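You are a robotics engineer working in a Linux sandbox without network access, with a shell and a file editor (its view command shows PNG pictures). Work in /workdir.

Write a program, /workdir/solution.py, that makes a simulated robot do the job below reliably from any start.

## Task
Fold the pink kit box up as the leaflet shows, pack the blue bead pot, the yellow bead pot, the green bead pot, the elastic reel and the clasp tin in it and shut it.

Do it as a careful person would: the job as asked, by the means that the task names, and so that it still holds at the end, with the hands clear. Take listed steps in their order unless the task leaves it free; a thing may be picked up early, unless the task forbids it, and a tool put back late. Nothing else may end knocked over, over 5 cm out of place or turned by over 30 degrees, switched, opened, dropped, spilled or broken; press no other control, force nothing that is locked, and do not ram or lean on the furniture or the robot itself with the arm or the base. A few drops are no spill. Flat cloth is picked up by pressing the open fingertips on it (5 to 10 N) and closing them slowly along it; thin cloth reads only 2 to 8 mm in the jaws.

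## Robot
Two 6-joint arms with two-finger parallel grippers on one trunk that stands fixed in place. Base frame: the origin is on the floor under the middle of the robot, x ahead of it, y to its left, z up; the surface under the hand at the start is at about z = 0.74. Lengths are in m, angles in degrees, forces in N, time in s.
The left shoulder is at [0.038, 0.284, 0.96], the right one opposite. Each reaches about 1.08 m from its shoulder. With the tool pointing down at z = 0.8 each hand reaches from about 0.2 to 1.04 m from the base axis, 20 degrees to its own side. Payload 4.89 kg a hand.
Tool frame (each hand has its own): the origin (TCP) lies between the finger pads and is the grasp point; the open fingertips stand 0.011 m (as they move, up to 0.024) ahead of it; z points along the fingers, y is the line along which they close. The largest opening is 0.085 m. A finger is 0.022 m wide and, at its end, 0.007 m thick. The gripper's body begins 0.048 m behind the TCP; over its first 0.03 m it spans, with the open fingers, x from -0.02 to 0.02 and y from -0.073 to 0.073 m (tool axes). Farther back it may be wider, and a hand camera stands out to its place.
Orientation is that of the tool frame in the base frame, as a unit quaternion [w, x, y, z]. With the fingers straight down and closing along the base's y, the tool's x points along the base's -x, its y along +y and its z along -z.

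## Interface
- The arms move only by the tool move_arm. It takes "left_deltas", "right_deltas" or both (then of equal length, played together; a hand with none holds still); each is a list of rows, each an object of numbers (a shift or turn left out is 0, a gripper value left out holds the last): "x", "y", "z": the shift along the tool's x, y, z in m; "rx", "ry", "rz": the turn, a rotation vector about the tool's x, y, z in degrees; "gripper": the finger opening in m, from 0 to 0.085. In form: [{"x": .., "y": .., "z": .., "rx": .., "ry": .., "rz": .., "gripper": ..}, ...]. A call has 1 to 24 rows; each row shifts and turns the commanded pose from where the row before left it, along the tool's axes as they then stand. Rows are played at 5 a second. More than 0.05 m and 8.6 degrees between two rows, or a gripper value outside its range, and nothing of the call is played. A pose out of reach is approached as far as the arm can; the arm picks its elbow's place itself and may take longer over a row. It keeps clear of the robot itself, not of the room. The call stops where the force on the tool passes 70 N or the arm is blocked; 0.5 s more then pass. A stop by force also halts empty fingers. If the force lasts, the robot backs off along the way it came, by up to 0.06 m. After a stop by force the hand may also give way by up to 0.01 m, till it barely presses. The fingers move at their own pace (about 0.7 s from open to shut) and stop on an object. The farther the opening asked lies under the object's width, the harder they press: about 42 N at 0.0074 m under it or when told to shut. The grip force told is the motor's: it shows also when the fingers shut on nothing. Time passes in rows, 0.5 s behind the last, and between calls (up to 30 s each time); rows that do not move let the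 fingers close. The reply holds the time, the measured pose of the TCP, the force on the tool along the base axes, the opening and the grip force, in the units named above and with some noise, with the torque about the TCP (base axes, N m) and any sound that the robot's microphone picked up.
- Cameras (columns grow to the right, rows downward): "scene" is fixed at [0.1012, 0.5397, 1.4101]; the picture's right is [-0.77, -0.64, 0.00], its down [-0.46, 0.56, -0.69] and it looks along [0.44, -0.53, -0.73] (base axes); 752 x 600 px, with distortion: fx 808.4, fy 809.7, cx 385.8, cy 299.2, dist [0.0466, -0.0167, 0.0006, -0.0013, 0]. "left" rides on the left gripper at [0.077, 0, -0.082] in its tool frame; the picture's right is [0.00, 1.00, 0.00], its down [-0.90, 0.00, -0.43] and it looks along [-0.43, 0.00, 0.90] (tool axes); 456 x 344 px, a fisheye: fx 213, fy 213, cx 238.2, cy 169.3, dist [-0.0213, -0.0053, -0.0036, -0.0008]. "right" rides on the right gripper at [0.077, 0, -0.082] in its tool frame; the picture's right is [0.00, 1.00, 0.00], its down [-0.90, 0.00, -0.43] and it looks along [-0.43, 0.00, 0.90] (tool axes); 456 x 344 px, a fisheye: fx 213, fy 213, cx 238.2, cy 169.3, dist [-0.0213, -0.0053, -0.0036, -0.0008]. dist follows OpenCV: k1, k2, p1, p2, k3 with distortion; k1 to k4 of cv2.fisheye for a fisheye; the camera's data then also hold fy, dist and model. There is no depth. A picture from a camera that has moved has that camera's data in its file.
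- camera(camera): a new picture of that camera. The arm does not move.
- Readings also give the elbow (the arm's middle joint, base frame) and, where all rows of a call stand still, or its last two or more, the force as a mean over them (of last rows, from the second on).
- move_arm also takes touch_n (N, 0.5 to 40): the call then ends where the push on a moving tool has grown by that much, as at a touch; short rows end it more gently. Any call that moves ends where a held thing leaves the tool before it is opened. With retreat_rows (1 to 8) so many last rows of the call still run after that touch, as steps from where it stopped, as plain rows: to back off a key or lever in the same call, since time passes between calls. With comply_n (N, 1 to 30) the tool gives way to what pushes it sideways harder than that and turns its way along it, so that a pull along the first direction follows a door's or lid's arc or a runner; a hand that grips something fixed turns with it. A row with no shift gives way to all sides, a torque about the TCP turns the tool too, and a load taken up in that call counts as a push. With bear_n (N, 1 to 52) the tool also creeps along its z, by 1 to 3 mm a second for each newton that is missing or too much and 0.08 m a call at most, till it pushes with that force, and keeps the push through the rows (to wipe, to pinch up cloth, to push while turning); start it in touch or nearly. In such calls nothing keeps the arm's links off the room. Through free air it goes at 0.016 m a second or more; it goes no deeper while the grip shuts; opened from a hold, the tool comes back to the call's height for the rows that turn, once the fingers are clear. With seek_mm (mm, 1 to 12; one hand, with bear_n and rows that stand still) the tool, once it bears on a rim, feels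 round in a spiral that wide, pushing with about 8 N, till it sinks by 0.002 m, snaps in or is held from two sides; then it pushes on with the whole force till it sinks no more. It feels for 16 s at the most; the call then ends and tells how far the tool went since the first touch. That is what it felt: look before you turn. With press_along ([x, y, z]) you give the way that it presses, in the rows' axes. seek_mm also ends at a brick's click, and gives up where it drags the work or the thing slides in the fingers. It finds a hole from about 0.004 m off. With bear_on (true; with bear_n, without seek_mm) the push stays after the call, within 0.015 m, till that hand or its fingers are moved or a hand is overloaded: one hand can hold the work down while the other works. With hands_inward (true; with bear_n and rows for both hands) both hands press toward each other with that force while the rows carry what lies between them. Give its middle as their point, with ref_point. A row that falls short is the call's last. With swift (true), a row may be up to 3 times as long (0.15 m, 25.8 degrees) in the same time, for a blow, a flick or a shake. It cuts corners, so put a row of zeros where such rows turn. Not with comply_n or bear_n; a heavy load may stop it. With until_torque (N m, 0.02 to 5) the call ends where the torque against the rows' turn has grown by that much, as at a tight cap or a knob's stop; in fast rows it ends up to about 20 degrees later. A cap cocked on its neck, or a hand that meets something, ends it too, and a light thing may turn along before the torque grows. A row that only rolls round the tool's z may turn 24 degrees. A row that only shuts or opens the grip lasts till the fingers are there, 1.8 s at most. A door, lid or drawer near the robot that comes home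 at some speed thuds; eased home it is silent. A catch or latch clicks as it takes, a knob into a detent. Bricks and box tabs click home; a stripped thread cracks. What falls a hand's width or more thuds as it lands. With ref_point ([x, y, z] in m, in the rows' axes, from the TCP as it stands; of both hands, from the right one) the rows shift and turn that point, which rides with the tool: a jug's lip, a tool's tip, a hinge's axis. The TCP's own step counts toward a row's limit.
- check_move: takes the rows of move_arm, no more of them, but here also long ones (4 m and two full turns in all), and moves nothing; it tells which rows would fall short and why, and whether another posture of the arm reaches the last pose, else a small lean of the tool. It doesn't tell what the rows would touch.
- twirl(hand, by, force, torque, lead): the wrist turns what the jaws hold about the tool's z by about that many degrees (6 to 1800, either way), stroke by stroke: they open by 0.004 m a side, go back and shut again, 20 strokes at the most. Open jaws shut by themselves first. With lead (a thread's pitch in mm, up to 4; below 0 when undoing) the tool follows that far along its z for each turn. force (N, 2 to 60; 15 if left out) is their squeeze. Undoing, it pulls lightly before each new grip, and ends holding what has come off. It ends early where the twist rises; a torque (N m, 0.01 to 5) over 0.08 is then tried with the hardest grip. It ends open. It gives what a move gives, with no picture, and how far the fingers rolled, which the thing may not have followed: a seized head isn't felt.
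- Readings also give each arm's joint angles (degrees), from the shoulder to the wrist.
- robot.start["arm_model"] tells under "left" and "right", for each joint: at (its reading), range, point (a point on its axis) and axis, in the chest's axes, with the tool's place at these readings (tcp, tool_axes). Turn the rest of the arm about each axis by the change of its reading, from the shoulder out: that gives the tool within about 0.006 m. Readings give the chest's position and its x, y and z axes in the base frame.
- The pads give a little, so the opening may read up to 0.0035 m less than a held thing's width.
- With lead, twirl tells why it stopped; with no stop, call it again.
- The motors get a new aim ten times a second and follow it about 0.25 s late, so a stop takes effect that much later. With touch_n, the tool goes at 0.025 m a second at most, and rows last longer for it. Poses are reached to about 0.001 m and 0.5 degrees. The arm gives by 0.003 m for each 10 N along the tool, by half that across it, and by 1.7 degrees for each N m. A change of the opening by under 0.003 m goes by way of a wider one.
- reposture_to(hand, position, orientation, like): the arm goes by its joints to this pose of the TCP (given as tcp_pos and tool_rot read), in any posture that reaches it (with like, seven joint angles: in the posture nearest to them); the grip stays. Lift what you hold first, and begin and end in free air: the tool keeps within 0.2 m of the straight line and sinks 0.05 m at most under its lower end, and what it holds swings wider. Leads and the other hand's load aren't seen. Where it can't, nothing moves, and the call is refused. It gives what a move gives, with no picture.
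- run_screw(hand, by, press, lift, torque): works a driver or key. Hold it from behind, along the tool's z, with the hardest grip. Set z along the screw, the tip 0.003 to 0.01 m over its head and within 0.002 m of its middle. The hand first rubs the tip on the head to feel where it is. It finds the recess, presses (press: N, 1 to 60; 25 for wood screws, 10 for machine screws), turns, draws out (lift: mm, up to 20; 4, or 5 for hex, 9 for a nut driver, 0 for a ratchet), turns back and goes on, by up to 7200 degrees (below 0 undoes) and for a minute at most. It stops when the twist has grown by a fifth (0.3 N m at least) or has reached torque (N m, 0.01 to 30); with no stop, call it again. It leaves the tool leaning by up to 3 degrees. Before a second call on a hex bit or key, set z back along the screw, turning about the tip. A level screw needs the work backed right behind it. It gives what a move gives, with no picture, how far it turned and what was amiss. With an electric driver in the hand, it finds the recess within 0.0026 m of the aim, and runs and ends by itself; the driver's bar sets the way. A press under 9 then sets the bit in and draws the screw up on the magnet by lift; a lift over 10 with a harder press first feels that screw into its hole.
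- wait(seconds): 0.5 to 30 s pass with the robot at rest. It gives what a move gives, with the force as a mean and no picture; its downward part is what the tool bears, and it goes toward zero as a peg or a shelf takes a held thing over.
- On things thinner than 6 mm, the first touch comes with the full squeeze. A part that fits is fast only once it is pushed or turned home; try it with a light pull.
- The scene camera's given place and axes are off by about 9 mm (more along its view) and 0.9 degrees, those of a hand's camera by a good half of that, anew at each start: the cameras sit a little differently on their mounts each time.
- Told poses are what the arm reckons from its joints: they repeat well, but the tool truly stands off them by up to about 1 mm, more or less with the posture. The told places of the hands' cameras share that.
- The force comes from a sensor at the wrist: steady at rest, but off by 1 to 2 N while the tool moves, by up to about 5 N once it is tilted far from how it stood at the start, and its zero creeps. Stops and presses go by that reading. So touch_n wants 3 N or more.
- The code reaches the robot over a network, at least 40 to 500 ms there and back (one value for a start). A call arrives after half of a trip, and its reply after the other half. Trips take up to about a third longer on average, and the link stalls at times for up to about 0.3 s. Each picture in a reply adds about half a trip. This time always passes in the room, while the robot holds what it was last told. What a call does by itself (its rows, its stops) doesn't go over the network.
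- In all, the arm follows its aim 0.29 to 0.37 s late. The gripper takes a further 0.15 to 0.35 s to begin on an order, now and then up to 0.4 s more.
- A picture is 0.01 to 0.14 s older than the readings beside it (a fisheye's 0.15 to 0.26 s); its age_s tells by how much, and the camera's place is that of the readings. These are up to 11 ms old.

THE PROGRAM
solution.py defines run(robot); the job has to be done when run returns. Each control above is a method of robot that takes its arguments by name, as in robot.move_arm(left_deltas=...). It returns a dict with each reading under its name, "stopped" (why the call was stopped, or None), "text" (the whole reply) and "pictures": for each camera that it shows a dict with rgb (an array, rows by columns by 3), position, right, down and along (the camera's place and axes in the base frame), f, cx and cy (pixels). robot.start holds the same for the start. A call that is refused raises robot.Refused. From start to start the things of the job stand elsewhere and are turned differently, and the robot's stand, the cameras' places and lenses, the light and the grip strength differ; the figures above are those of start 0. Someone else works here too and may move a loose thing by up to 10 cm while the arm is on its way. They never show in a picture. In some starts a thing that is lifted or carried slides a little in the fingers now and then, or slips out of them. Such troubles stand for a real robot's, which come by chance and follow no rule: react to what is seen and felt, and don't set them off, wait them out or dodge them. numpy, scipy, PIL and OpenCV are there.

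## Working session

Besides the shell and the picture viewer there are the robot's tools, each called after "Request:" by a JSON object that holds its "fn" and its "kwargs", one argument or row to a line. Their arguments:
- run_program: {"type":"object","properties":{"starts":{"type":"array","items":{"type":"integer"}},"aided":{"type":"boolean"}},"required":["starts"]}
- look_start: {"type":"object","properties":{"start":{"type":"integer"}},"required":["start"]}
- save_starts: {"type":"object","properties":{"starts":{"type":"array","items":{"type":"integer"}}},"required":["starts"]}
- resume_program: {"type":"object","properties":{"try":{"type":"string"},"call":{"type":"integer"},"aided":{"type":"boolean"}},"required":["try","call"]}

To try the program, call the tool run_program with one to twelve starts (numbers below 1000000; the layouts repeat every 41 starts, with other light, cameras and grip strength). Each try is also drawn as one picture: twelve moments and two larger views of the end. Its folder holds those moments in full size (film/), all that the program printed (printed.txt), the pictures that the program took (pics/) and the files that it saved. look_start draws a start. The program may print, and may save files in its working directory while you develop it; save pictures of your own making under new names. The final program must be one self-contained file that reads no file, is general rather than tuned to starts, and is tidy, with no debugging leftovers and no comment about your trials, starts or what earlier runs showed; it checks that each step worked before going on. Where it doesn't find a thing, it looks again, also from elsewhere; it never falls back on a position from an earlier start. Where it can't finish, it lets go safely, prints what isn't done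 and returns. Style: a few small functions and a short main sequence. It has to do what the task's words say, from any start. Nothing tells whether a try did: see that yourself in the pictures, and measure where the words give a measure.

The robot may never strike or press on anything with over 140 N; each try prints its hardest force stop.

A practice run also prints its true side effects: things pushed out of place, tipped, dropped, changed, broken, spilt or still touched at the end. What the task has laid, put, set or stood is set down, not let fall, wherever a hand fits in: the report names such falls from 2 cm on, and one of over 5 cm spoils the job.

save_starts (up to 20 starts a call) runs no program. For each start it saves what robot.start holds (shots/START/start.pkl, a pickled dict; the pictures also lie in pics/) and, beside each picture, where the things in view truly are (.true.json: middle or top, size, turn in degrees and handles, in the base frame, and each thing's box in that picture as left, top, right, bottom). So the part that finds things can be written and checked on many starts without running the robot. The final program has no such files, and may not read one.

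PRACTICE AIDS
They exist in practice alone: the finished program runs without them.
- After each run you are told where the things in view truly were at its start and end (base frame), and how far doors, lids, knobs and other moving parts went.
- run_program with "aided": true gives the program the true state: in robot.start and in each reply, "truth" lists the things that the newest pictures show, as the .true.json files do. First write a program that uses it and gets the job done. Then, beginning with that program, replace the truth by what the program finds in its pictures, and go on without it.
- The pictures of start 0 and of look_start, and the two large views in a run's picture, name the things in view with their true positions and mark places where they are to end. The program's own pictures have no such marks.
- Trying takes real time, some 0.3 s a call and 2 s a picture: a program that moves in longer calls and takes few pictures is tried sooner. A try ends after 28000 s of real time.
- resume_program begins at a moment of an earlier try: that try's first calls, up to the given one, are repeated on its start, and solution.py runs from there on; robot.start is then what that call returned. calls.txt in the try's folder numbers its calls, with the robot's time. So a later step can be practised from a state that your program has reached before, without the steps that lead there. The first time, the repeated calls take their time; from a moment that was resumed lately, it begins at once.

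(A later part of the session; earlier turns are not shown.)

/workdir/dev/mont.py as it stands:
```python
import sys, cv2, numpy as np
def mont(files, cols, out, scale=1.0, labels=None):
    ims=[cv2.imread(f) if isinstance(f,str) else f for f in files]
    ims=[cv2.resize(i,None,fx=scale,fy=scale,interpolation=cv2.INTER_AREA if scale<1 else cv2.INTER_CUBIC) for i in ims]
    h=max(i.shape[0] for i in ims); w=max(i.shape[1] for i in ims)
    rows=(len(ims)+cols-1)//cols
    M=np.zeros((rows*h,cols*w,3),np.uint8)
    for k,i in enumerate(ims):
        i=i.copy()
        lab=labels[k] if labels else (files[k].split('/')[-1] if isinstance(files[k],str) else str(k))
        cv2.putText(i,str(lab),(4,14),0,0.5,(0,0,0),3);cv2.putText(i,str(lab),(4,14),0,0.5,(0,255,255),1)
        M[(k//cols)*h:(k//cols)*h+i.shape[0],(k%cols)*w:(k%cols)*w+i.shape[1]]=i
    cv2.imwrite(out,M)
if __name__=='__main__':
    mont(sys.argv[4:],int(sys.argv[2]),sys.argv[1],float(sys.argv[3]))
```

View /workdir/dev/m.png

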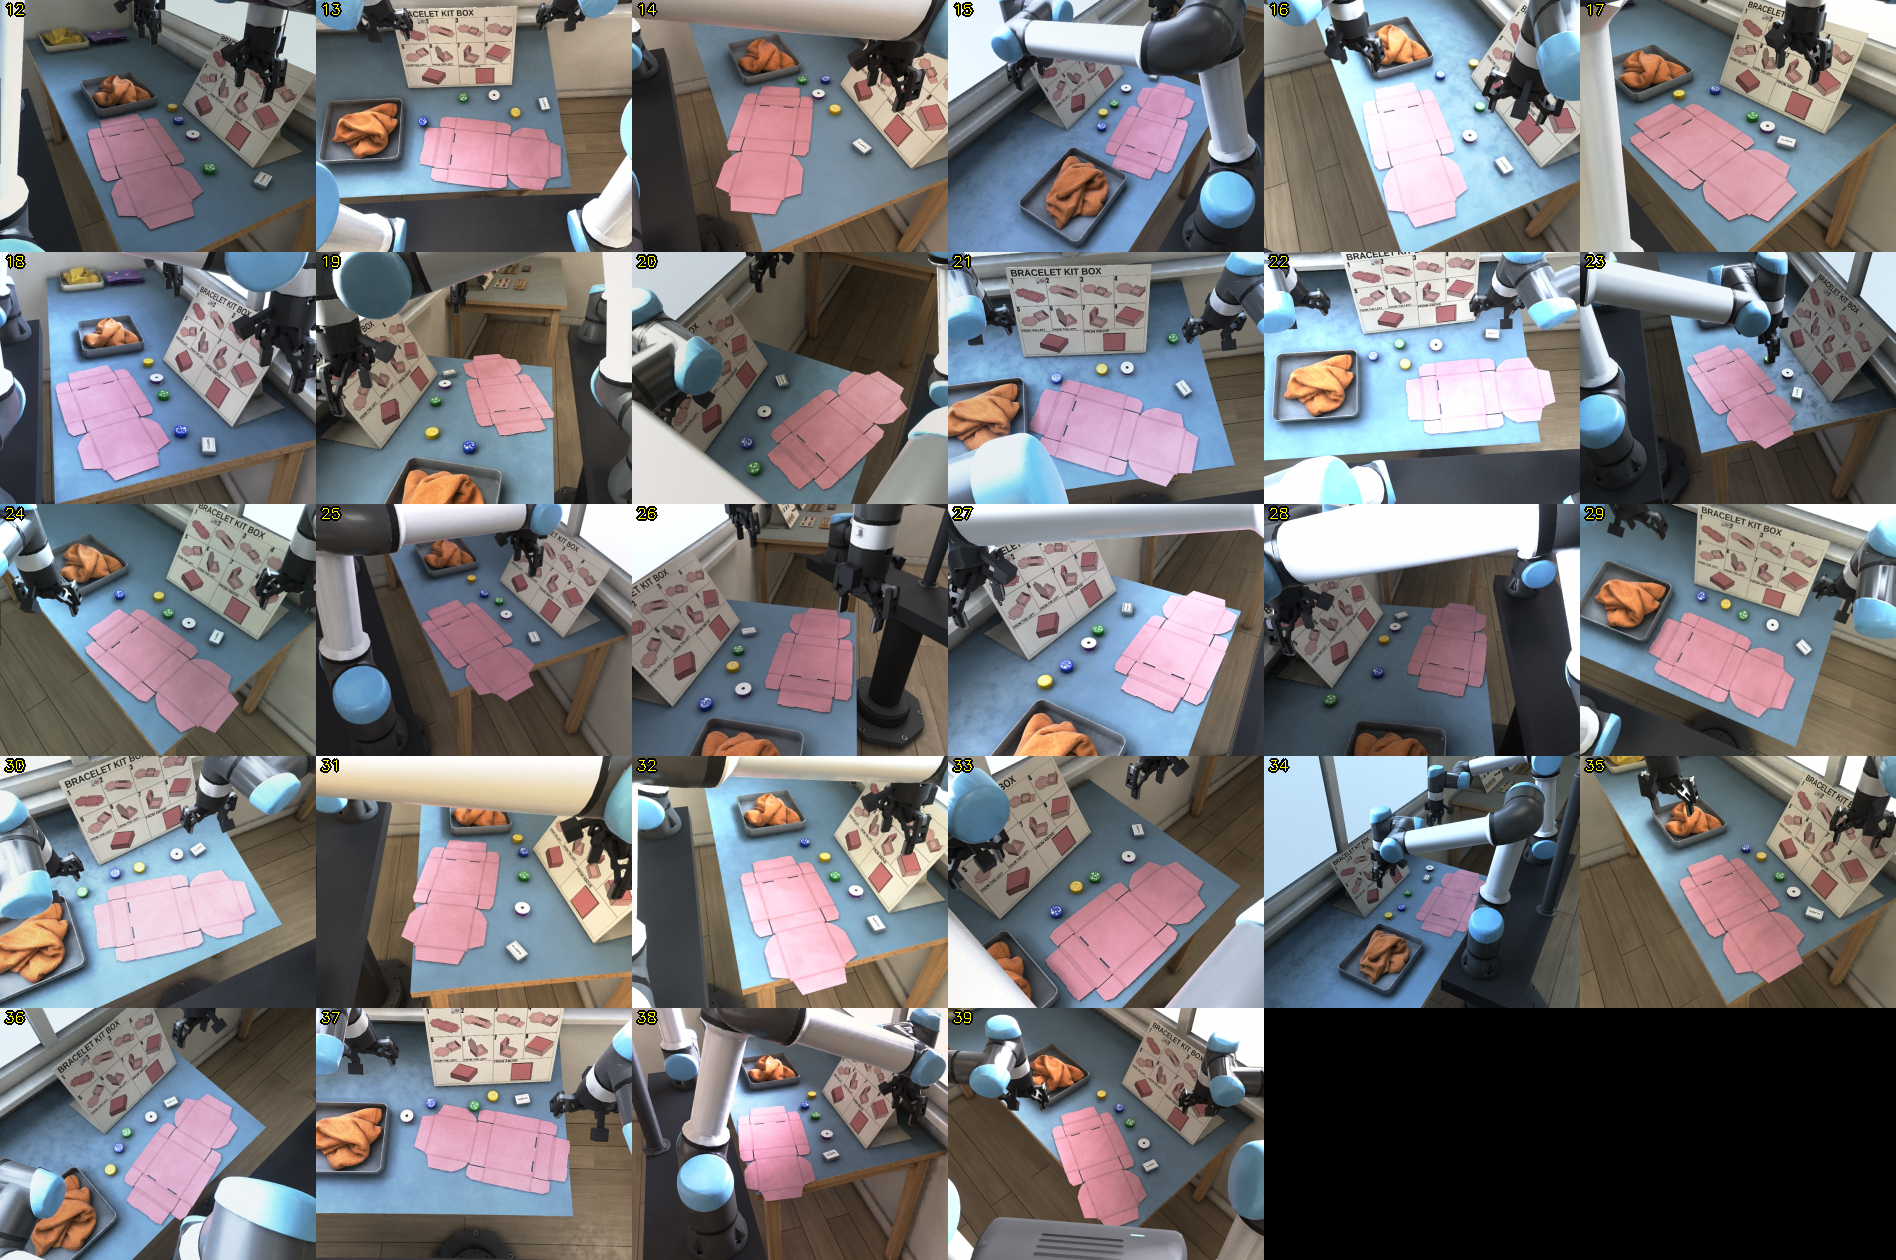

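```bash
cd /workdir; python3 -c "
import cv2
a=cv2.imread('shots/21/pics/000_scene.png')[20:260,130:490]
cv2.imwrite('dev/m.png',cv2.resize(a,None,fx=4.5,fy=4.5,interpolation=cv2.INTER_LANCZOS4))
"
```

```text
(no output)
```

View /workdir/dev/m.png

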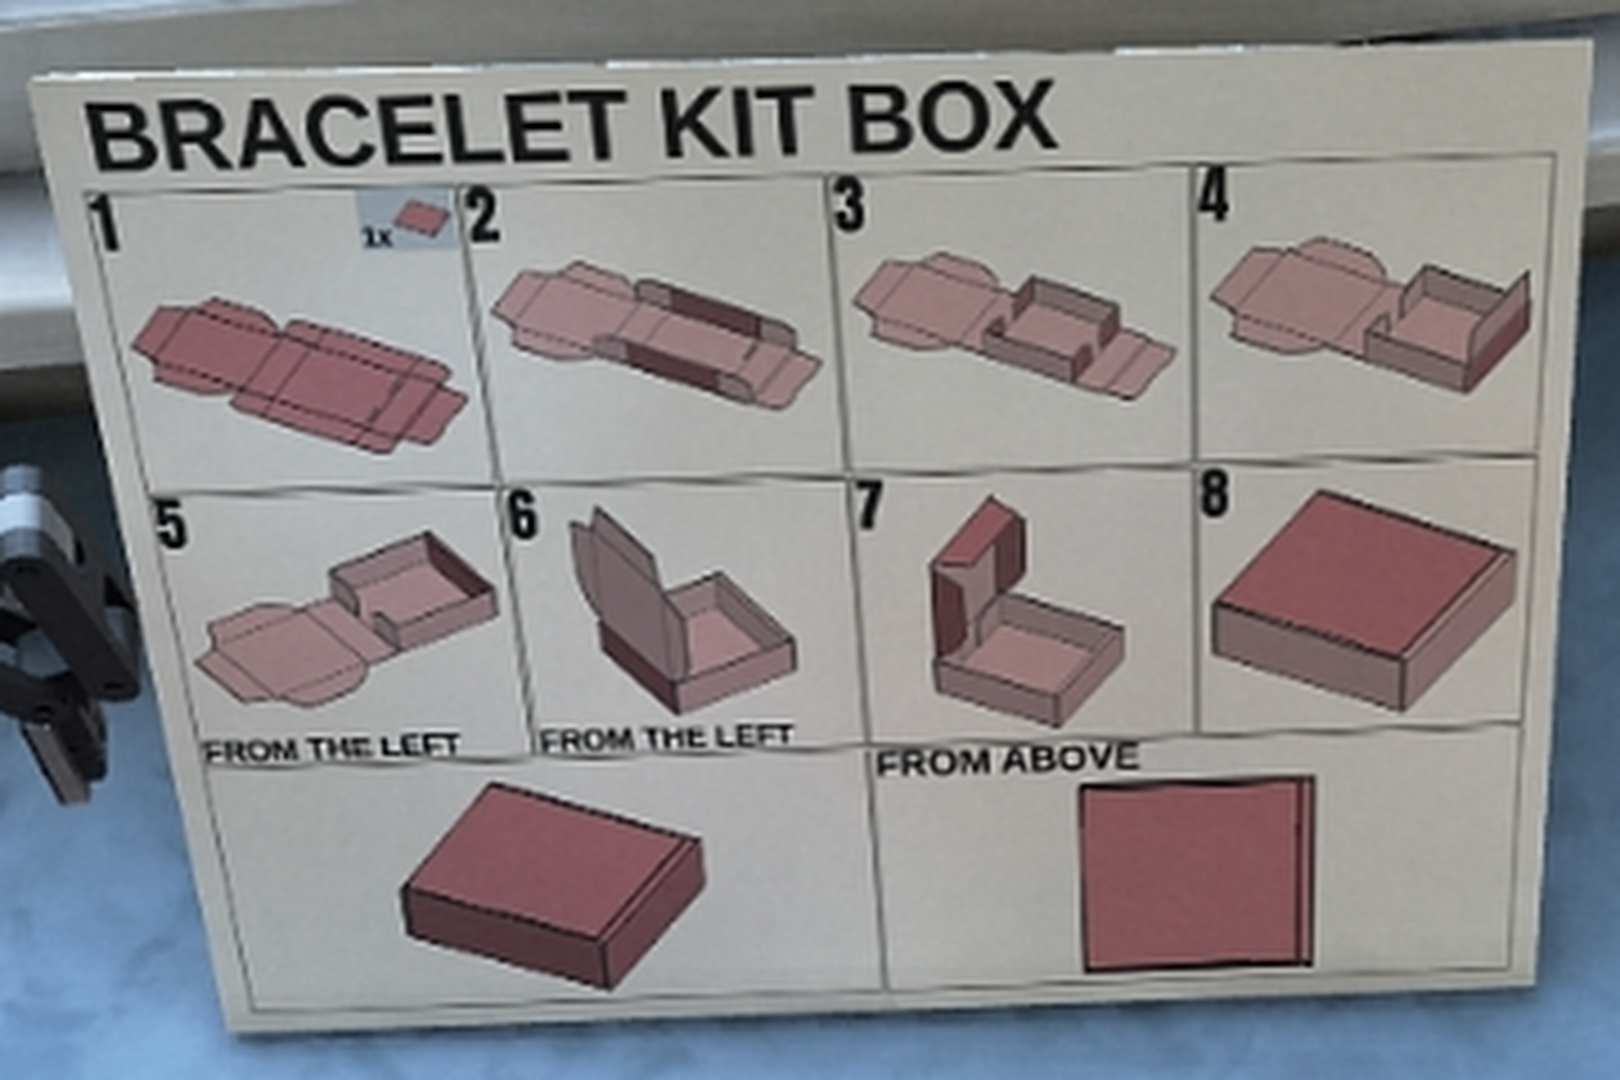

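```bash
cd /workdir; python3 -c "import mujoco" 2>&1 | tail -1; python3 -c "import matplotlib" 2>&1 | tail -1; which gcc g++ cc; python3 -c "import cv2,scipy,numpy;print(cv2.__version__,scipy.__version__,numpy.__version__)"
cat > dev/cam.py <<'E'
import numpy as np, cv2, pickle, json, glob
def project(pic, pts):
    d=np.asarray(pts,float)-pic['position']
    x,y,z=d@pic['right'],d@pic['down'],d@pic['along']
    k=pic['dist']
    if pic['model']=='fisheye':
        r=np.hypot(x,y)+1e-12; t=np.arctan2(r,z)
        s=t*(1+k[0]*t**2+k[1]*t**4+k[2]*t**6+k[3]*t**8)/r
        u,v=x*s,y*s
    else:
        x,y=x/z,y/z; r2=x*x+y*y; g=1+k[0]*r2+k[1]*r2**2+k[4]*r2**3
        u=x*g+2*k[2]*x*y+k[3]*(r2+2*x*x); v=y*g+k[2]*(r2+2*y*y)+2*k[3]*x*y
    return np.stack([pic['cx']+pic['f']*u,pic['cy']+pic['fy']*v],-1)
def load(s):
    d=pickle.load(open(f'/workdir/shots/{s}/start.pkl','rb'))
    T={}
    for f in glob.glob(f'/workdir/shots/{s}/pics/*.true.json'):
        for t in json.load(open(f))['things']:
            T[t['name']+str(t.get('centre'))]=t
    return d,list(T.values())
E
python3 -c "
import sys; sys.path.insert(0,'dev')
from cam import *
out=[]
for s in (1,35):
    d,T=load(s)
    b=[t for t in T if t['name']=='pink kit box'][0]
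    c=np.array(b['centre']);c[2]=.743;a=np.radians(b['yaw'])
    R=np.array([[np.cos(a),-np.sin(a),0],[np.sin(a),np.cos(a),0],[0,0,1]])
    Y,X=np.meshgrid(np.arange(-.22,.36,1/3000),np.arange(-.15,.15,1/3000))
    P=np.stack([X,Y,0*X],-1)@R.T+c
    uv=project(d['pictures']['scene'],P).astype(np.float32)
    out.append(cv2.remap(d['pictures']['scene']['rgb'][...,::-1].copy(),uv[...,0],uv[...,1],cv2.INTER_CUBIC))
cv2.imwrite('dev/m.png',out[0])
"
```

```text
ModuleNotFoundError: No module named 'matplotlib'
4.12.0 1.16.1 2.3.5which: no gcc in (/usr/local/sbin:/usr/local/bin:/usr/sbin:/usr/bin:/sbin:/bin)
which: no g++ in (/usr/local/sbin:/usr/local/bin:/usr/sbin:/usr/bin:/sbin:/bin)
which: no cc in (/usr/local/sbin:/usr/local/bin:/usr/sbin:/usr/bin:/sbin:/bin)
```

View /workdir/dev/m.png

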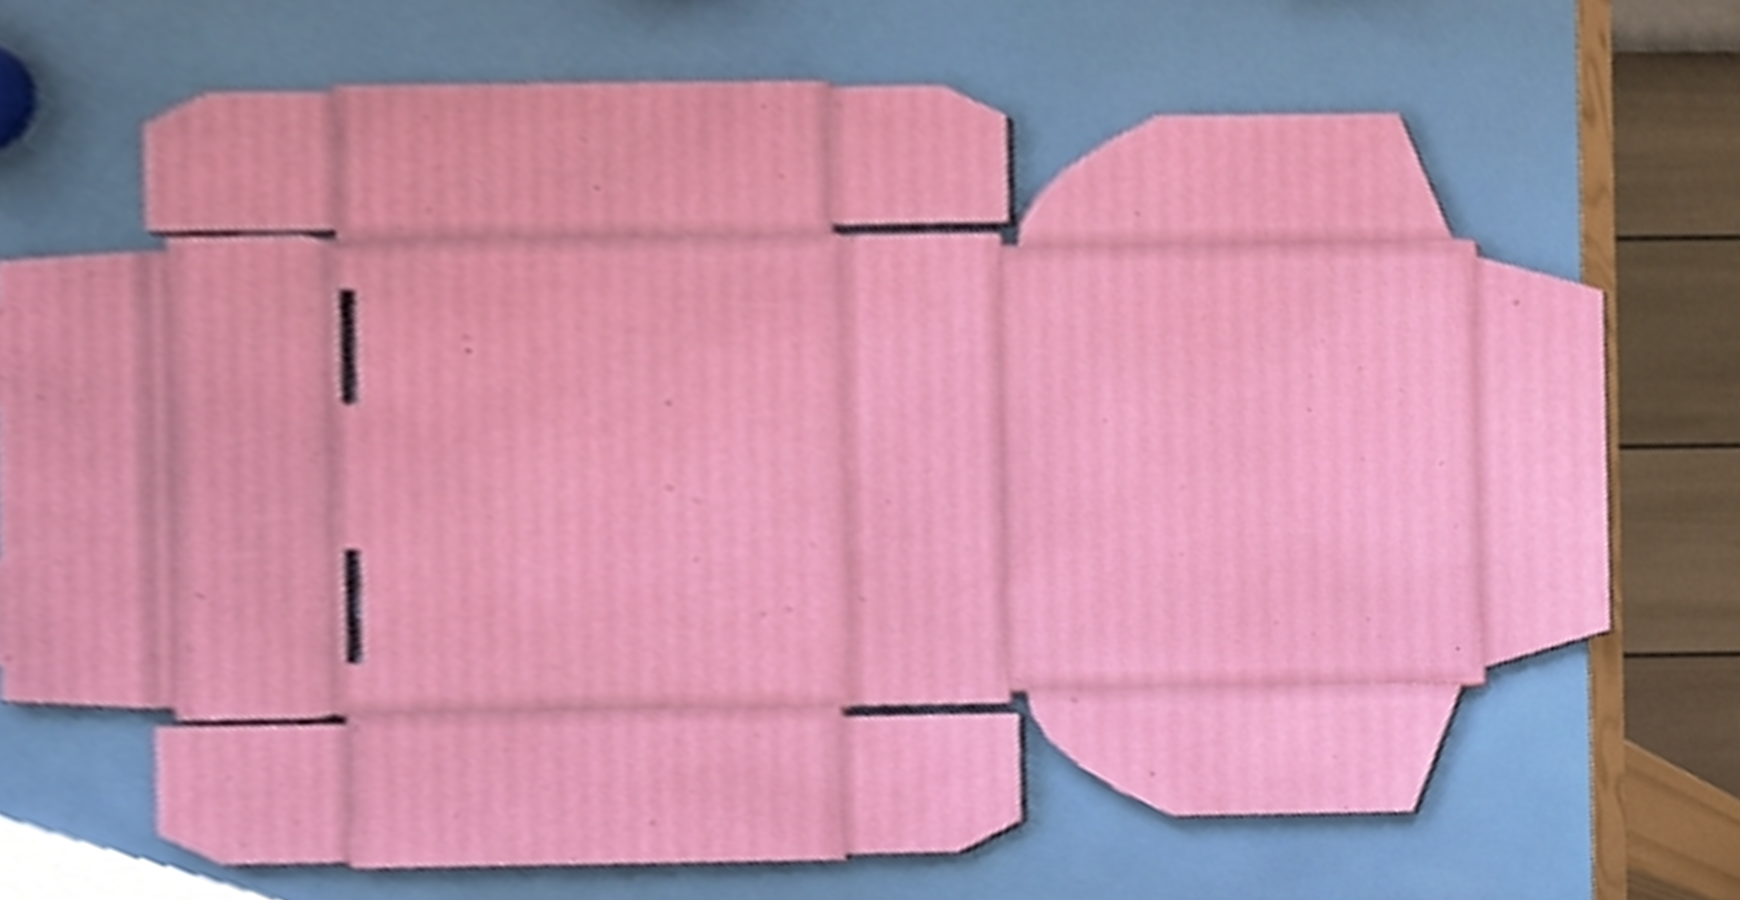

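```bash
cd /workdir; python3 -c "import mujoco; print(mujoco.__version__)"; cat > solution.py <<'E'
import numpy as np, pickle
from scipy.spatial.transform import Rotation as Rot
def run(robot):
    r=robot.move_arm(left_deltas=[{'x':0.02,'gripper':0.0}]*3)
    print(r['text']); print(list(r.keys()), list(r['pictures']))
    print([t['name'] for t in r.get('truth',[])])
    r=robot.check_move(left_deltas=[{'x':0.1,'y':-0.5}])
    print(r)
    r=robot.camera(camera='left')
    print(r['text']); print(list(r.keys()), list(r['pictures']))
    print([t['name'] for t in r.get('truth',[])])
    r=robot.wait(seconds=0.5)
    print(r['text']); print(list(r.keys()), list(r['pictures']))
    print([t['name'] for t in r.get('truth',[])])
E
```

```text
3.10.0
```

Request:
{"fn": "run_program", "kwargs": {
  "starts": [32],
  "aided": true
}}

```text
start 32: the program ran to its end; ended at 3 s after 4 calls; force stops 0; side effects: none; picture: runs/003_start32/film.png
truly, at the start (base frame, m): pink kit box middle [0.425, 0.013, 0.741], turned -179.0 degrees; bead pot middle [0.56, 0.255, 0.748], turned 164.0 degrees; pink kit box inside top [0.425, 0.011, 0.743], turned -179.0 degrees; bead pot middle [0.601, 0.151, 0.748], turned -125.0 degrees; bead pot middle [0.597, 0.046, 0.748], turned 159.0 degrees; elastic reel middle [0.632, -0.039, 0.748], turned -80.0 degrees; clasp tin middle [0.632, -0.172, 0.748], turned 91.0 degrees; leaflet middle [0.784, 0.071, 0.873], turned -89.0 degrees; pink kit box left lid wing middle [0.519, -0.197, 0.741], turned to 0.0 degrees (shut 90.0, open 0.0); pink kit box left back ear middle [0.528, -0.092, 0.741], turned to 0.0 degrees (shut 90.0, open 0.0); pink kit box left front ear middle [0.525, 0.122, 0.741], turned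 to -0.0 degrees (shut 90.0, open 0.0); pink kit box lid middle [0.427, -0.195, 0.741], turned to -0.0 degrees (shut 90.0, open 0.0); pink kit box left side middle [0.527, 0.014, 0.741], turned to -0.0 degrees (shut 90.0, open 0.0); pink kit box back wall middle [0.426, -0.094, 0.741], turned to -0.0 degrees (shut 90.0, open 0.0); orange t-shirt middle [0.487, 0.474, 0.77], its own corners (two of the hem, then the upper outer ends) [[0.505, 0.467, 0.745], [0.471, 0.525, 0.745], [0.449, 0.561, 0.749], [0.553, 0.401, 0.745]], the middle of its top edge [0.487, 0.589, 0.745], 24% lying open; pink kit box lid flap middle [0.429, -0.292, 0.741], turned to -0.0 degrees (shut 90.0, open 0.0)
truly, at the end (base frame, m): pink kit box middle [0.425, 0.013, 0.741], turned -179.0 degrees; bead pot middle [0.56, 0.255, 0.748], turned 164.0 degrees; pink kit box inside top [0.425, 0.011, 0.743], turned -179.0 degrees; bead pot middle [0.601, 0.151, 0.748], turned -125.0 degrees; bead pot middle [0.597, 0.046, 0.748], turned 159.0 degrees; elastic reel middle [0.632, -0.039, 0.748], turned -80.0 degrees; clasp tin middle [0.632, -0.172, 0.748], turned 91.0 degrees; leaflet middle [0.784, 0.071, 0.873], turned -89.0 degrees; pink kit box left front ear middle [0.525, 0.122, 0.741], turned to -0.0 degrees (shut 90.0, open 0.0); pink kit box left lid wing middle [0.519, -0.197, 0.741], turned to 0.0 degrees (shut 90.0, open 0.0); pink kit box left back ear middle [0.528, -0.092, 0.741], turned to 0.0 degrees (shut 90.0, open 0.0); orange t-shirt middle [0.487, 0.474, 0.77], its own corners (two of the hem, then the upper outer ends) [[0.505, 0.467, 0.745], [0.471, 0.525, 0.745], [0.449, 0.561, 0.749], [0.553, 0.401, 0.745]], the middle of its top edge [0.487, 0.589, 0.745], 24% lying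 open; pink kit box inner wall middle [0.423, 0.176, 0.741], turned to -0.0 degrees (shut 90.0, open 0.0); pink kit box wall top middle [0.423, 0.148, 0.741], turned to -0.0 degrees (shut 90.0, open 0.0); pink kit box lid middle [0.427, -0.195, 0.741], turned to -0.0 degrees (shut 90.0, open 0.0); pink kit box left side middle [0.527, 0.014, 0.741], turned to -0.0 degrees (shut 90.0, open 0.0)
truly, parts that move: pink kit box left lid wing turns from 90 (shut) to 0 (open) degrees: 0 at the start, 0 to 0 on the way, 0 at the end; pink kit box left back ear turns from 90 (shut) to 0 (open) degrees: 0 at the start, 0 to 0 on the way, 0 at the end; pink kit box left front ear turns from 90 (shut) to 0 (open) degrees: -0 at the start, -0 to -0 on the way, -0 at the end; pink kit box lid turns from 90 (shut) to 0 (open) degrees: -0 at the start, -0 to -0 on the way, -0 at the end; pink kit box left side turns from 90 (shut) to 0 (open) degrees: -0 at the start, -0 to -0 on the way, -0 at the end; pink kit box back wall turns from 90 (shut) to 0 (open) degrees: -0 at the start, -0 to -0 on the way, -0 at the end; pink kit box lid flap turns from 90 (shut) to 0 (open) degrees: -0 at the start, -0 to -0 on the way, -0 at the end; pink kit box inner wall turns from 90 (shut) to 0 (open) degrees: -0 at the start, -0 to -0 on the way, -0 at the end
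hut_open': [90.0, 0.0]}, {'name': 'pink kit box wall top', 'centre': [0.423, 0.148, 0.741], 'moves': 'turns', 'axis': [1.0, 0.01, 0.0], 'pivot': [0.423, 0.145, 0.741], 'now': -0.0, 'shut_open': [90.0, 0.0]}, {'name': 'pink kit box lid', 'centre': [0.427, -0.195, 0.741], 'moves': 'turns', 'axis': [-1.0, -0.01, 0.0], 'pivot': [0.427, -0.119, 0.741], 'now': -0.0, 'shut_open': [90.0, 0.0]}, {'name': 'pink kit box left side', 'centre': [0.527, 0.014, 0.741], 'moves': 'turns', 'axis': [0.01, -1.0, 0.0], 'pivot': [0.501, 0.014, 0.741], 'now': -0.0, 'shut_open': [90.0, 0.0]}], 'pictures': {}}
taken
['stopped', 'text', 'taken', 'truth', 'pictures'] ['left']
['pink kit box', 'bead pot', 'pink kit box inside', 'bead pot', 'bead pot', 'elastic reel', 'clasp tin', 'leaflet', 'pink kit box left front ear', 'pink kit box left lid wing', 'pink kit box left back ear', 'orange t-shirt', 'pink kit box inner wall', 'pink kit box wall top', 'pink kit box lid', 'pink kit box left side']
time_s: 3.0
left_tcp_pos: [0.6514, 0.2784, 0.9774]
left_tool_rot: [0.0, 0.002, 1.0, 0.0]
left_wrist_force: [0.1, -0.2, -0.4]
left_mean force: [-0.11, 0.04, -0.42]
left_moment: [0.03, -0.02, 0.0]
left_finger_gap: 0.0
left_grasp_force: 23.1
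left_joint angles: [0.7, 17.7, 0.0, 94.1, 111.8, 90.0, 0.6]
left_elbow: [0.189, 0.4111, 1.3649]
right_tcp_pos: [0.6287, -0.1646, 1.032]
right_tool_rot: [0.0, 0.0, 1.0, 0.001]
right_wrist_force: [0.1, 0.4, -0.3]
right_mean force: [0.22, 0.23, -0.42]
right_moment: [-0.05, 0.01, -0.01]
right_finger_gap: 0.0852
right_grasp_force: 0.3
right_joint angles: [11.7, 17.5, 0.0, 86.0, 103.5, 89.9, 11.7]
right_elbow: [0.1841, -0.3869, 1.3651]
chest position: [-0.0001, -0.0002, 0.9601]
chest axes: [[1.0, 0.0, 0.0], [0.0, 1.0, 0.0], [0.0, 0.0, 1.0]]
['stopped', 'text', 'time_s', 'left_tcp_pos', 'left_tool_rot', 'left_wrist_force', 'left_mean force', 'left_moment', 'left_finger_gap', 'left_grasp_force', 'left_joint angles', 'left_elbow', 'right_tcp_pos', 'right_tool_rot', 'right_wrist_force', 'right_mean force', 'right_moment', 'right_finger_gap', 'right_grasp_force', 'right_joint angles', 'right_elbow', 'chest position', 'chest axes', 'truth', 'pictures'] []
['pink kit box', 'bead pot', 'pink kit box inside', 'bead pot', 'bead pot', 'elastic reel', 'clasp tin', 'leaflet', 'pink kit box left front ear', 'pink kit box left lid wing', 'pink kit box left back ear', 'orange t-shirt', 'pink kit box inner wall', 'pink kit box wall top', 'pink kit box lid', 'pink kit box left side']
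```

```bash
cd /workdir; ls -R runs/003_start32 | head -40; cut -c1-420 runs/003_start32/printed.txt | sed -n '1,26p' | grep -v -E "^(right|chest)"; cat runs/003_start32/calls.txt
```

```text
runs/003_start32:
calls.txt
film
film.png
pics
printed.txt
solution.py

runs/003_start32/film:
00_0s.png
01_0s.png
02_0s.png
03_0s.png
04_0s.png
05_0s.png
06_3s.png
07_3s.png
08_3s.png
09_3s.png
10_3s.png
11_3s.png

runs/003_start32/pics:
000_left.json
000_left.png
000_right.json
000_right.png
000_scene.json
000_scene.png
003_left.json
003_left.png
time_s: 1.4
left_tcp_pos: [0.6514, 0.2787, 0.9771]
left_tool_rot: [0.001, 0.002, 1.0, 0.0]
left_wrist_force: [0.7, -0.2, -0.3]
left_moment: [0.04, 0.08, 0.01]
left_finger_gap: 0.0
left_grasp_force: 23.1
left_joint angles: [0.7, 17.7, 0.0, 94.2, 111.9, 90.0, 0.6]
left_elbow: [0.189, 0.4111, 1.3649]
left joints allow a turn about the tool's z of: [170.0, -170.0]
['stopped', 'text', 'time_s', 'left_tcp_pos', 'left_tool_rot', 'left_wrist_force', 'left_moment', 'left_finger_gap', 'left_grasp_force', 'left_joint angles', 'left_elbow', 'right_tcp_pos', 'right_tool_rot', 'right_wrist_force', 'right_moment', 'right_finger_gap', 'right_grasp_force', 'right_joint angles', 'right_elbow', "left joints allow a turn about the tool's z of", 'chest position', 'chest axes', 'truth', 'pictur
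['pink kit box', 'bead pot', 'pink kit box inside', 'bead pot', 'bead pot', 'elastic reel', 'clasp tin', 'leaflet', 'pink kit box left front ear', 'pink kit box left lid wing', 'pink kit box left back ear', 'orange t-shirt', 'pink kit box inner wall', 'pink kit box wall top', 'pink kit box lid', 'pink kit box left side']
{'stopped': None, 'text': 'left hand would fall short: row 1 (row 1: the arm would meet the other arm; short by 0.125 m and 0.0 degrees; no clear posture reaches the last pose from here; it does with the tool turned by [-30.0, 0.0, 0.0] degrees about the base axes)', 'left hand would fall short': 'row 1 (row 1: the arm would meet the other arm; short by 0.125 m and 0.0 degrees; no clear posture reaches the last pose 
taken
['stopped', 'text', 'taken', 'truth', 'pictures'] ['left']
['pink kit box', 'bead pot', 'pink kit box inside', 'bead pot', 'bead pot', 'elastic reel', 'clasp tin', 'leaflet', 'pink kit box left front ear', 'pink kit box left lid wing', 'pink kit box left back ear', 'orange t-shirt', 'pink kit box inner wall', 'pink kit box wall top', 'pink kit box lid', 'pink kit box left side']
1 1.4 s move_arm
2 1.5 s check_move
3 1.7 s camera
4 3.0 s wait
```

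View /workdir/runs/003_start32/film.png

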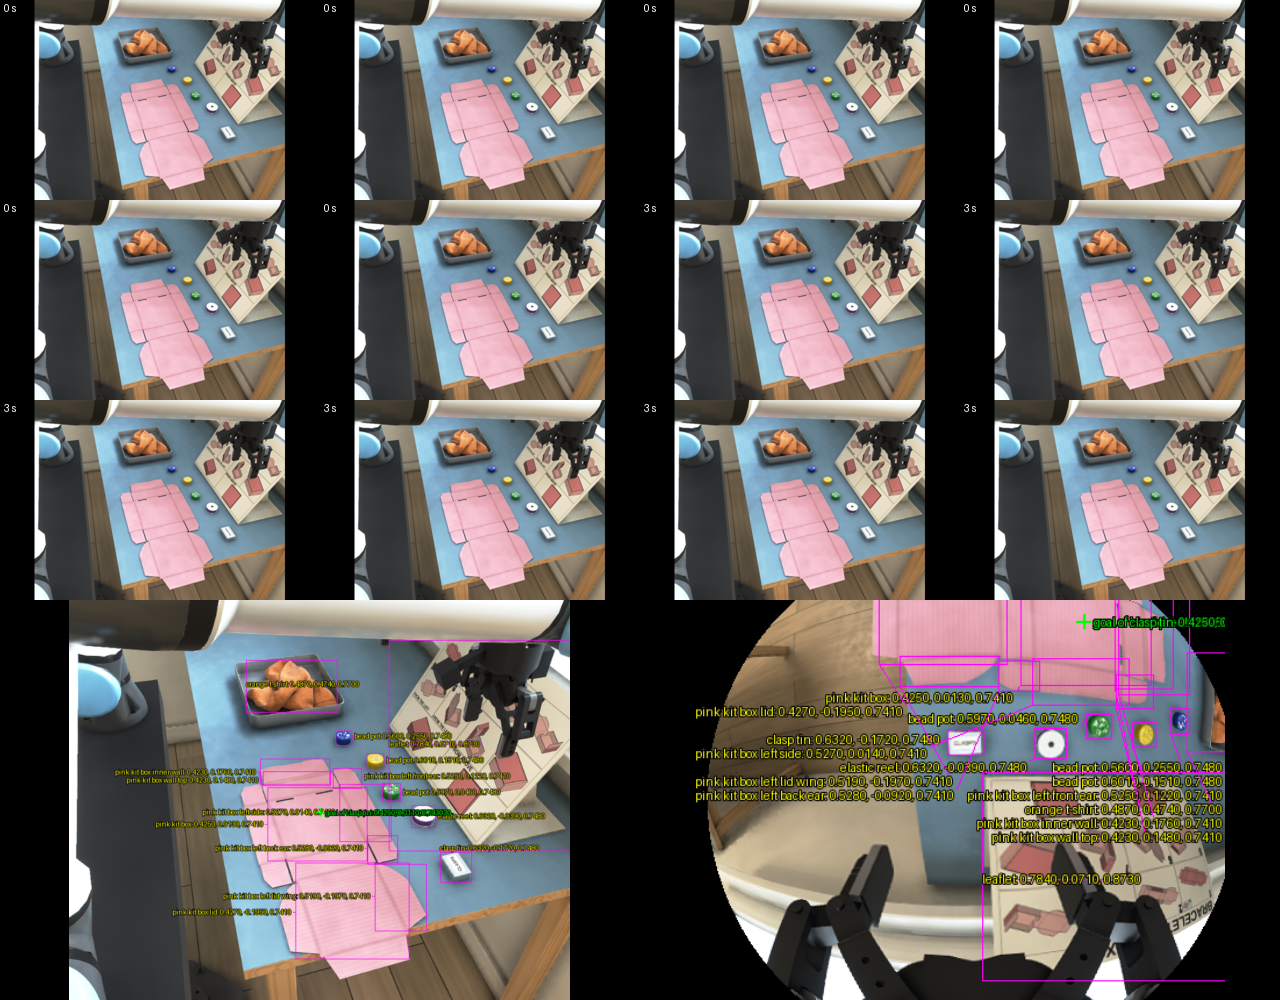

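```bash
cd /workdir
cat > dev/lib0.py <<'E'
import numpy as np, pickle
from scipy.spatial.transform import Rotation as Rot
np.set_printoptions(precision=4,suppress=True,linewidth=200)
def rot(axis,deg): return Rot.from_rotvec(np.radians(deg)*np.array(axis,float)/np.linalg.norm(axis)).as_matrix()
X,Y,Z=np.eye(3)
def T(p,R=np.eye(3)):
    M=np.eye(4);M[:3,:3]=R;M[:3,3]=p;return M
class Rig:
    def __init__(s,robot):
        s.r=robot;s.st=dict(robot.start);s.n=0
        s.cmd={h:s.pose(h) for h in('left','right')}
        s.truth={}
        s.note(robot.start)
    def note(s,rep):
        s.st.update(rep)
        s.fresh={t['name']:t for t in rep.get('truth',[])}
        s.truth.update(s.fresh)
    def pose(s,h):
        w,x,y,z=s.st[h+'_tool_rot']
        return T(s.st[h+'_tcp_pos'],Rot.from_quat([x,y,z,w]).as_matrix())
    def force(s,h): return np.array(s.st[h+'_wrist_force'])
    def call(s,name,**k):
        rep=getattr(s.r,name)(**k);s.n+=1;s.note(rep)
        extra=[l for l in rep['text'].split('\n') if not l.startswith(('time_s','left_','right_','chest','left joints','right joints','taken'))]
        if extra: print('  [%d]'%s.n,' | '.join(extra)[:300])
        return rep
    def cam(s,*cs):
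        for c in cs: rep=s.call('camera',camera=c)
        return rep['pictures'][c]
    def rows(s,h,poses,step,turn,grip):
        cur=s.cmd[h];out=[]
        for P in poses:
            d=P[:3,3]-cur[:3,3];rv=Rot.from_matrix(cur[:3,:3].T@P[:3,:3]).as_rotvec()
            n=int(max(1,np.ceil(np.linalg.norm(d)/step-1e-6),np.ceil(np.degrees(np.linalg.norm(rv))/turn)))
            R=cur[:3,:3]
            for i in range(n):
                v=np.r_[R.T@d/n,np.degrees(rv)/n]
                out.append(dict(zip(('x','y','z','rx','ry','rz'),map(float,v))))
                R=R@Rot.from_rotvec(rv/n).as_matrix()
            cur=P
        if grip is not None: out[0]['gripper']=float(grip)
        return out
    def move(s,h,poses,step=0.045,turn=8,grip=None,**k):
        if isinstance(poses,np.ndarray): poses=[poses]
        rows=s.rows(h,poses,step,turn,grip)
        for i in range(0,len(rows),24):
            rep=s.call('move_arm',**{h+'_deltas':rows[i:i+24]},**k)
            if rep['stopped']:
                s.cmd[h]=s.pose(h);return False
        s.cmd[h]=poses[-1]
        return True
    def show(s,tag='',hands=('left','right')):
        b=s.fresh.get('pink kit box',{})
        print(s.n,tag,*['%s err%s F%s'%(h[0],np.round((s.pose(h)-s.cmd[h])[:3,3]*1e3,1),s.force(h)) for h in hands],b.get('centre'),b.get('yaw'),b.get('tilt'),
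          {''.join(w[0] for w in k.split()[3:]):t['now'] for k,t in s.fresh.items() if 'now' in t and abs(t['now'])>0.4})
    def boxframe(s):
        b=s.truth['pink kit box'];c=np.array(b['centre'])
        loc={'left lid wing':(-.072,.2085),'right lid wing':(.072,.2085),'lid flap':(0,.2846),'lid':(0,.1319),'inner wall':(0,-.1384),'wall top':(0,-.1315),'left front ear':(-.1023,-.0781),'left back ear':(-.1023,.0782),'left side':(-.0765,0),'right side':(.0765,0),'back wall':(0,.0817),'front wall':(0,-.0816)}
        A=[(0,0)];B=[c[:2]]
        for k,v in loc.items():
            if 'pink kit box '+k in s.truth: A.append(v);B.append(s.truth['pink kit box '+k]['pivot'][:2])
        A=np.array(A)@[1,1j];B=np.array(B)@[1,1j]
        a=np.angle(np.sum((B-B.mean())*np.conj(A-A.mean())));o=B.mean()-A.mean()*np.exp(1j*a)
        return T([o.real,o.imag,0.74],rot(Z,np.degrees(a)))
DOWN=np.diag([1.,-1,-1])
def tool(B,p,yaw=0,lean=(0,0),tip=(0,0,0.024)):
    """tool whose point tip is at p (box frame); yaw: way of tool x; lean: degrees that the wrist leans toward box x, y"""
    R=rot(Z,yaw)@DOWN
    a=np.hypot(*lean)
    if a>0: R=rot([-lean[1],lean[0],0],a)@R
    return B@T(np.array(p)-R@np.array(tip),R)
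E
cat > dev/e.py <<'E'
def run(robot):
    g=Rig(robot);B=g.boxframe();print(B)
    g.move('left',[tool(B,[0.16,-0.1,0.2]),tool(B,[0.16,-0.1,0.012])],grip=0);g.show()
    g.move('left',tool(B,[0.16,-0.1,-0.01]),step=0.001,touch_n=3);g.show('touch');print(g.pose('left')[:3,3])
    g.call('wait',seconds=0.5);g.show();print(g.pose('left')[:3,3])
    for i in range(3):
        g.move('left',T([0,0,-.001])@g.cmd['left']);g.show('press');print(g.pose('left')[:3,3])
    g.move('left',g.cmd['left']);g.show('still');print(g.pose('left')[:3,3])
    g.move('right',tool(B,[0.0,0.2,0.25]),grip=0);g.show('other');print(g.pose('left')[:3,3])
    g.cam('right','left')
    g.move('left',[tool(B,[0.16,-0.1,0.02]),tool(B,[0.05,-0.05,0.012])]);g.show()
    g.move('left',tool(B,[0.05,-0.05,-0.01]),step=0.001,touch_n=3);g.show('touch');print(g.pose('left')[:3,3])
    for i in range(3):
        g.move('left',T([0,0,-.001])@g.cmd['left']);g.show('press');print(g.pose('left')[:3,3])
    g.move('left',[tool(B,[0.05,-0.05,0.03])]);g.show()
    # look at the left hand with the right camera
    g.move('right',tool(B,[0.05,0.14,0.10],yaw=-90,lean=(0,70)),grip=0.085);g.show()
    g.cam('right','scene')
    g.move('left',[tool(B,[0.05,-0.05,0.03],yaw=-90)]);g.show()
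    g.cam('right')
    g.move('left',[g.cmd['left']],grip=0.085);g.show()
    g.cam('right')
E
cat dev/lib0.py dev/e.py > solution.py
```

```text
(no output)
```

Request:
{"fn": "run_program", "kwargs": {
  "starts": [32],
  "aided": true
}}

```text
start 32: the program ran to its end; ended at 33 s after 23 calls; force stops 0; side effects: none; picture: runs/004_start32/film.png
truly, at the start (base frame, m): pink kit box middle [0.425, 0.013, 0.741], turned -179.0 degrees; bead pot middle [0.56, 0.255, 0.748], turned 164.0 degrees; pink kit box inside top [0.425, 0.011, 0.743], turned -179.0 degrees; bead pot middle [0.601, 0.151, 0.748], turned -125.0 degrees; bead pot middle [0.597, 0.046, 0.748], turned 159.0 degrees; elastic reel middle [0.632, -0.039, 0.748], turned -80.0 degrees; clasp tin middle [0.632, -0.172, 0.748], turned 91.0 degrees; leaflet middle [0.784, 0.071, 0.873], turned -89.0 degrees; pink kit box left lid wing middle [0.519, -0.197, 0.741], turned to 0.0 degrees (shut 90.0, open 0.0); pink kit box left back ear middle [0.528, -0.092, 0.741], turned to 0.0 degrees (shut 90.0, open 0.0); pink kit box left front ear middle [0.525, 0.122, 0.741], turned to -0.0 degrees (shut 90.0, open 0.0); pink kit box lid middle [0.427, -0.195, 0.741], turned to -0.0 degrees (shut 90.0, open 0.0); pink kit box left side middle [0.527, 0.014, 0.741], turned to -0.0 degrees (shut 90.0, open 0.0); pink kit box back wall middle [0.426, -0.094, 0.741], turned to -0.0 degrees (shut 90.0, open 0.0); orange t-shirt middle [0.487, 0.474, 0.77], its own corners (two of the hem, then the upper outer ends) [[0.505, 0.467, 0.745], [0.471, 0.525, 0.745], [0.449, 0.561, 0.749], [0.553, 0.401, 0.745]], the middle of its top edge [0.487, 0.589, 0.745], 24% lying open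; pink kit box lid flap middle [0.429, -0.292, 0.741], turned to -0.0 degrees (shut 90.0, open 0.0)
truly, at the end (base frame, m): pink kit box middle [0.425, 0.013, 0.741], turned -179.0 degrees; bead pot middle [0.56, 0.255, 0.748], turned 164.0 degrees; pink kit box inside top [0.425, 0.011, 0.743], turned -179.0 degrees; bead pot middle [0.601, 0.151, 0.748], turned -125.0 degrees; bead pot middle [0.597, 0.046, 0.748], turned 159.0 degrees; elastic reel middle [0.632, -0.039, 0.748], turned -80.0 degrees; clasp tin middle [0.632, -0.172, 0.748], turned 91.0 degrees; pink kit box right side middle [0.323, 0.012, 0.742], turned to 0.0 degrees (shut 90.0, open 0.0); pink kit box front wall middle [0.424, 0.12, 0.742], turned to 0.0 degrees (shut 90.0, open 0.0); pink kit box right front ear middle [0.322, 0.119, 0.742], turned to 0.0 degrees (shut 90.0, open 0.0); pink kit box wall top middle [0.423, 0.148, 0.742], turned to -0.0 degrees (shut 90.0, open 0.0); pink kit box right lid wing middle [0.336, -0.2, 0.742], turned to 0.0 degrees (shut 90.0, open 0.0); pink kit box lid middle [0.427, -0.195, 0.742], turned to -0.0 degrees (shut 90.0, open 0.0); pink kit box back wall middle [0.426, -0.094, 0.742], turned to 0.0 degrees (shut 90.0, open 0.0); pink kit box right back ear middle [0.325, -0.094, 0.742], turned to 0.0 degrees (shut 90.0, open 0.0); pink kit box inner wall middle [0.423, 0.176, 0.742], turned to -0.0 degrees (shut 90.0, open 0.0)
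truly, parts that move: pink kit box left lid wing turns from 90 (shut) to 0 (open) degrees: 0 at the start, 0 to 0 on the way, 0 at the end; pink kit box left back ear turns from 90 (shut) to 0 (open) degrees: 0 at the start, 0 to 0 on the way, 0 at the end; pink kit box left front ear turns from 90 (shut) to 0 (open) degrees: -0 at the start, -0 to -0 on the way, 0 at the end; pink kit box lid turns from 90 (shut) to 0 (open) degrees: -0 at the start, -0 to -0 on the way, -0 at the end; pink kit box left side turns from 90 (shut) to 0 (open) degrees: -0 at the start, -0 to -0 on the way, -0 at the end; pink kit box back wall turns from 90 (shut) to 0 (open) degrees: -0 at the start, -0 to -0 on the way, 0 at the end; pink kit box lid flap turns from 90 (shut) to 0 (open) degrees: -0 at the start, -0 to -0 on the way, -0 at the end; pink kit box right front ear turns from 90 (shut) to 0 (open) degrees: -0 at the start, -0 to -0 on the way, 0 at the end
] [0.425, 0.013, 0.741] -179.0 0 {}
  [2] stopped in row 14 (left hand): the force on the tool changed by as much as was asked; the commanded pose now lies on the row's line, as far along as the tool got
2 touch l err[0. 0. 0.] F[-0.1  0.4  0. ] r err[ 0.  -0.3 -0.1] F[ 0.   0.2 -0.1] [0.425, 0.013, 0.741] -179.0 0 {}
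[0.2639 0.1112 0.7636]
3  l err[0. 0. 0.] F[-0.6  0.5  0. ] r err[ 0.  -0.3 -0.1] F[-0.1  0.3 -0.3] [0.425, 0.013, 0.741] -179.0 0 {}
[0.2639 0.1112 0.7636]
4 press l err[0.  0.  0.9] F[-1.3  0.6  2. ] r err[ 0.  -0.3  0. ] F[-0.1  0.3 -0.1] [0.425, 0.013, 0.741] -179.0 0 {}
[0.2639 0.1112 0.7635]
5 press l err[0.  0.  1.9] F[-1.5  1.2  5.4] r err[-0.1 -0.3  0. ] F[ 0.2  0.1 -0.3] [0.425, 0.013, 0.741] -179.0 0 {}
[0.2639 0.1112 0.7635]
6 press l err[0.  0.  2.9] F[-2.   2.   8.6] r err[-0.1 -0.3  0. ] F[ 0.   0.1 -0.1] [0.425, 0.013, 0.741] -179.0 0 {}
[0.2639 0.1112 0.7635]
7 still l err[0.  0.  2.9] F[-2.1  1.4  8.5] r err[-0.1 -0.3  0. ] F[ 0.1 -0.1 -0.1] [0.425, 0.013, 0.741] -179.0 0 {}
[0.2639 0.1112 0.7635]
8 other l err[0.  0.  2.9] F[-1.2  2.   8.2] r err[-0.2  0.  -0.3] F[0.6 0.2 0. ] [0.425, 0.013, 0.741] -179.0 0 {}
[0.2639 0.1112 0.7635]
11  l err[ 0.3 -0.6 -0.5] F[-0.7 -0.1 -0.5] r err[ 0.6 -0.5 -0.1] F[-0.2 -0.2  0. ] [0.425, 0.013, 0.741] -179.0 0 {}
  [12] stopped in row 12 (left hand): the force on the tool changed by as much as was asked; the commanded pose now lies on the row's line, as far along as the tool got
12 touch l err[0. 0. 0.] F[-0.2  0.4  0.7] r err[ 0.5 -0.3 -0.1] F[0.3 0.1 0.2] [0.425, 0.013, 0.741] -179.0 0 {}
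[0.374  0.0617 0.7661]
13 press l err[0.  0.  0.9] F[-1.   0.5  2.5] r err[ 0.5 -0.3 -0.1] F[0.1 0.  0. ] [0.425, 0.013, 0.741] -179.0 0 {}
[0.374  0.0617 0.766 ]
14 press l err[0.  0.  1.9] F[-1.1  1.2  5.5] r err[ 0.5 -0.3 -0.1] F[ 0.3 -0.2  0.1] [0.425, 0.013, 0.741] -179.0 0 {}
[0.374  0.0617 0.766 ]
15 press l err[0.  0.  2.8] F[-2.1  1.5  8.3] r err[ 0.4 -0.3  0. ] F[0.1 0.  0. ] [0.425, 0.013, 0.741] -179.0 0 {}
[0.374  0.0617 0.7659]
16  l err[-0.8  0.8  0.2] F[-0.1  0.1 -0.1] r err[ 0.6 -0.3 -0.2] F[-0.3  0.2  0. ] [0.425, 0.013, 0.741] -179.0 0 {}
17  l err[-0.8  0.6  0.3] F[-0.5 -0.5 -0.3] r err[ 0.3  0.1 -0. ] F[ 2.8 -0.1  1.6] [0.425, 0.013, 0.741] -179.0 0 {}
20  l err[-0.   0.5  0.4] F[-0.9 -0.1 -0.5] r err[ 0.3  0.  -0.4] F[3.1 0.  1.6] [0.425, 0.013, 0.741] -179.0 0 {}
22  l err[-0.   0.5  0.4] F[-0.6  0.4  0.2] r err[ 0.3  0.  -0.4] F[ 3.  -0.1  1.5] [0.425, 0.013, 0.741] -179.0 0 {}
```

```bash
cd /workdir; P=runs/004_start32/pics; python3 dev/mont.py dev/m.png 3 1.3 $P/009_right.png $P/010_left.png $P/018_right.png $P/021_right.png $P/023_right.png; cp $P/019_scene.png dev/m2.png
```

```text
[ WARN:0@0.020] global loadsave.cpp:275 findDecoder imread_('runs/004_start32/pics/009_right.png'): can't open/read file: check file path/integrity
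[ WARN:0@0.020] global loadsave.cpp:275 findDecoder imread_('runs/004_start32/pics/010_left.png'): can't open/read file: check file path/integrity
[ WARN:0@0.020] global loadsave.cpp:275 findDecoder imread_('runs/004_start32/pics/018_right.png'): can't open/read file: check file path/integrity
[ WARN:0@0.020] global loadsave.cpp:275 findDecoder imread_('runs/004_start32/pics/021_right.png'): can't open/read file: check file path/integrity
[ WARN:0@0.020] global loadsave.cpp:275 findDecoder imread_('runs/004_start32/pics/023_right.png'): can't open/read file: check file path/integrity
Traceback (most recent call last):
  File "/workdir/dev/mont.py", line 15, in <module>
    mont(sys.argv[4:],int(sys.argv[2]),sys.argv[1],float(sys.argv[3]))
    ~~~~^^^^^^^^^^^^^^^^^^^^^^^^^^^^^^^^^^^^^^^^^^^^^^^^^^^^^^^^^^^^^^
  File "/workdir/dev/mont.py", line 4, in mont
    ims=[cv2.resize(i,None,fx=scale,fy=scale,interpolation=cv2.INTER_AREA if scale<1 else cv2.INTER_CUBIC) for i in ims]
         ~~~~~~~~~~^^^^^^^^^^^^^^^^^^^^^^^^^^^^^^^^^^^^^^^^^^^^^^^^^^^^^^^^^^^^^^^^^^^^^^^^^^^^^^^^^^^^^^^
cv2.error: OpenCV(4.12.0) /io/opencv/modules/imgproc/src/resize.cpp:4208: error: (-215:Assertion failed) !ssize.empty() in function 'resize'

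cp: cannot stat 'runs/004_start32/pics/019_scene.png': No such file or directory
```

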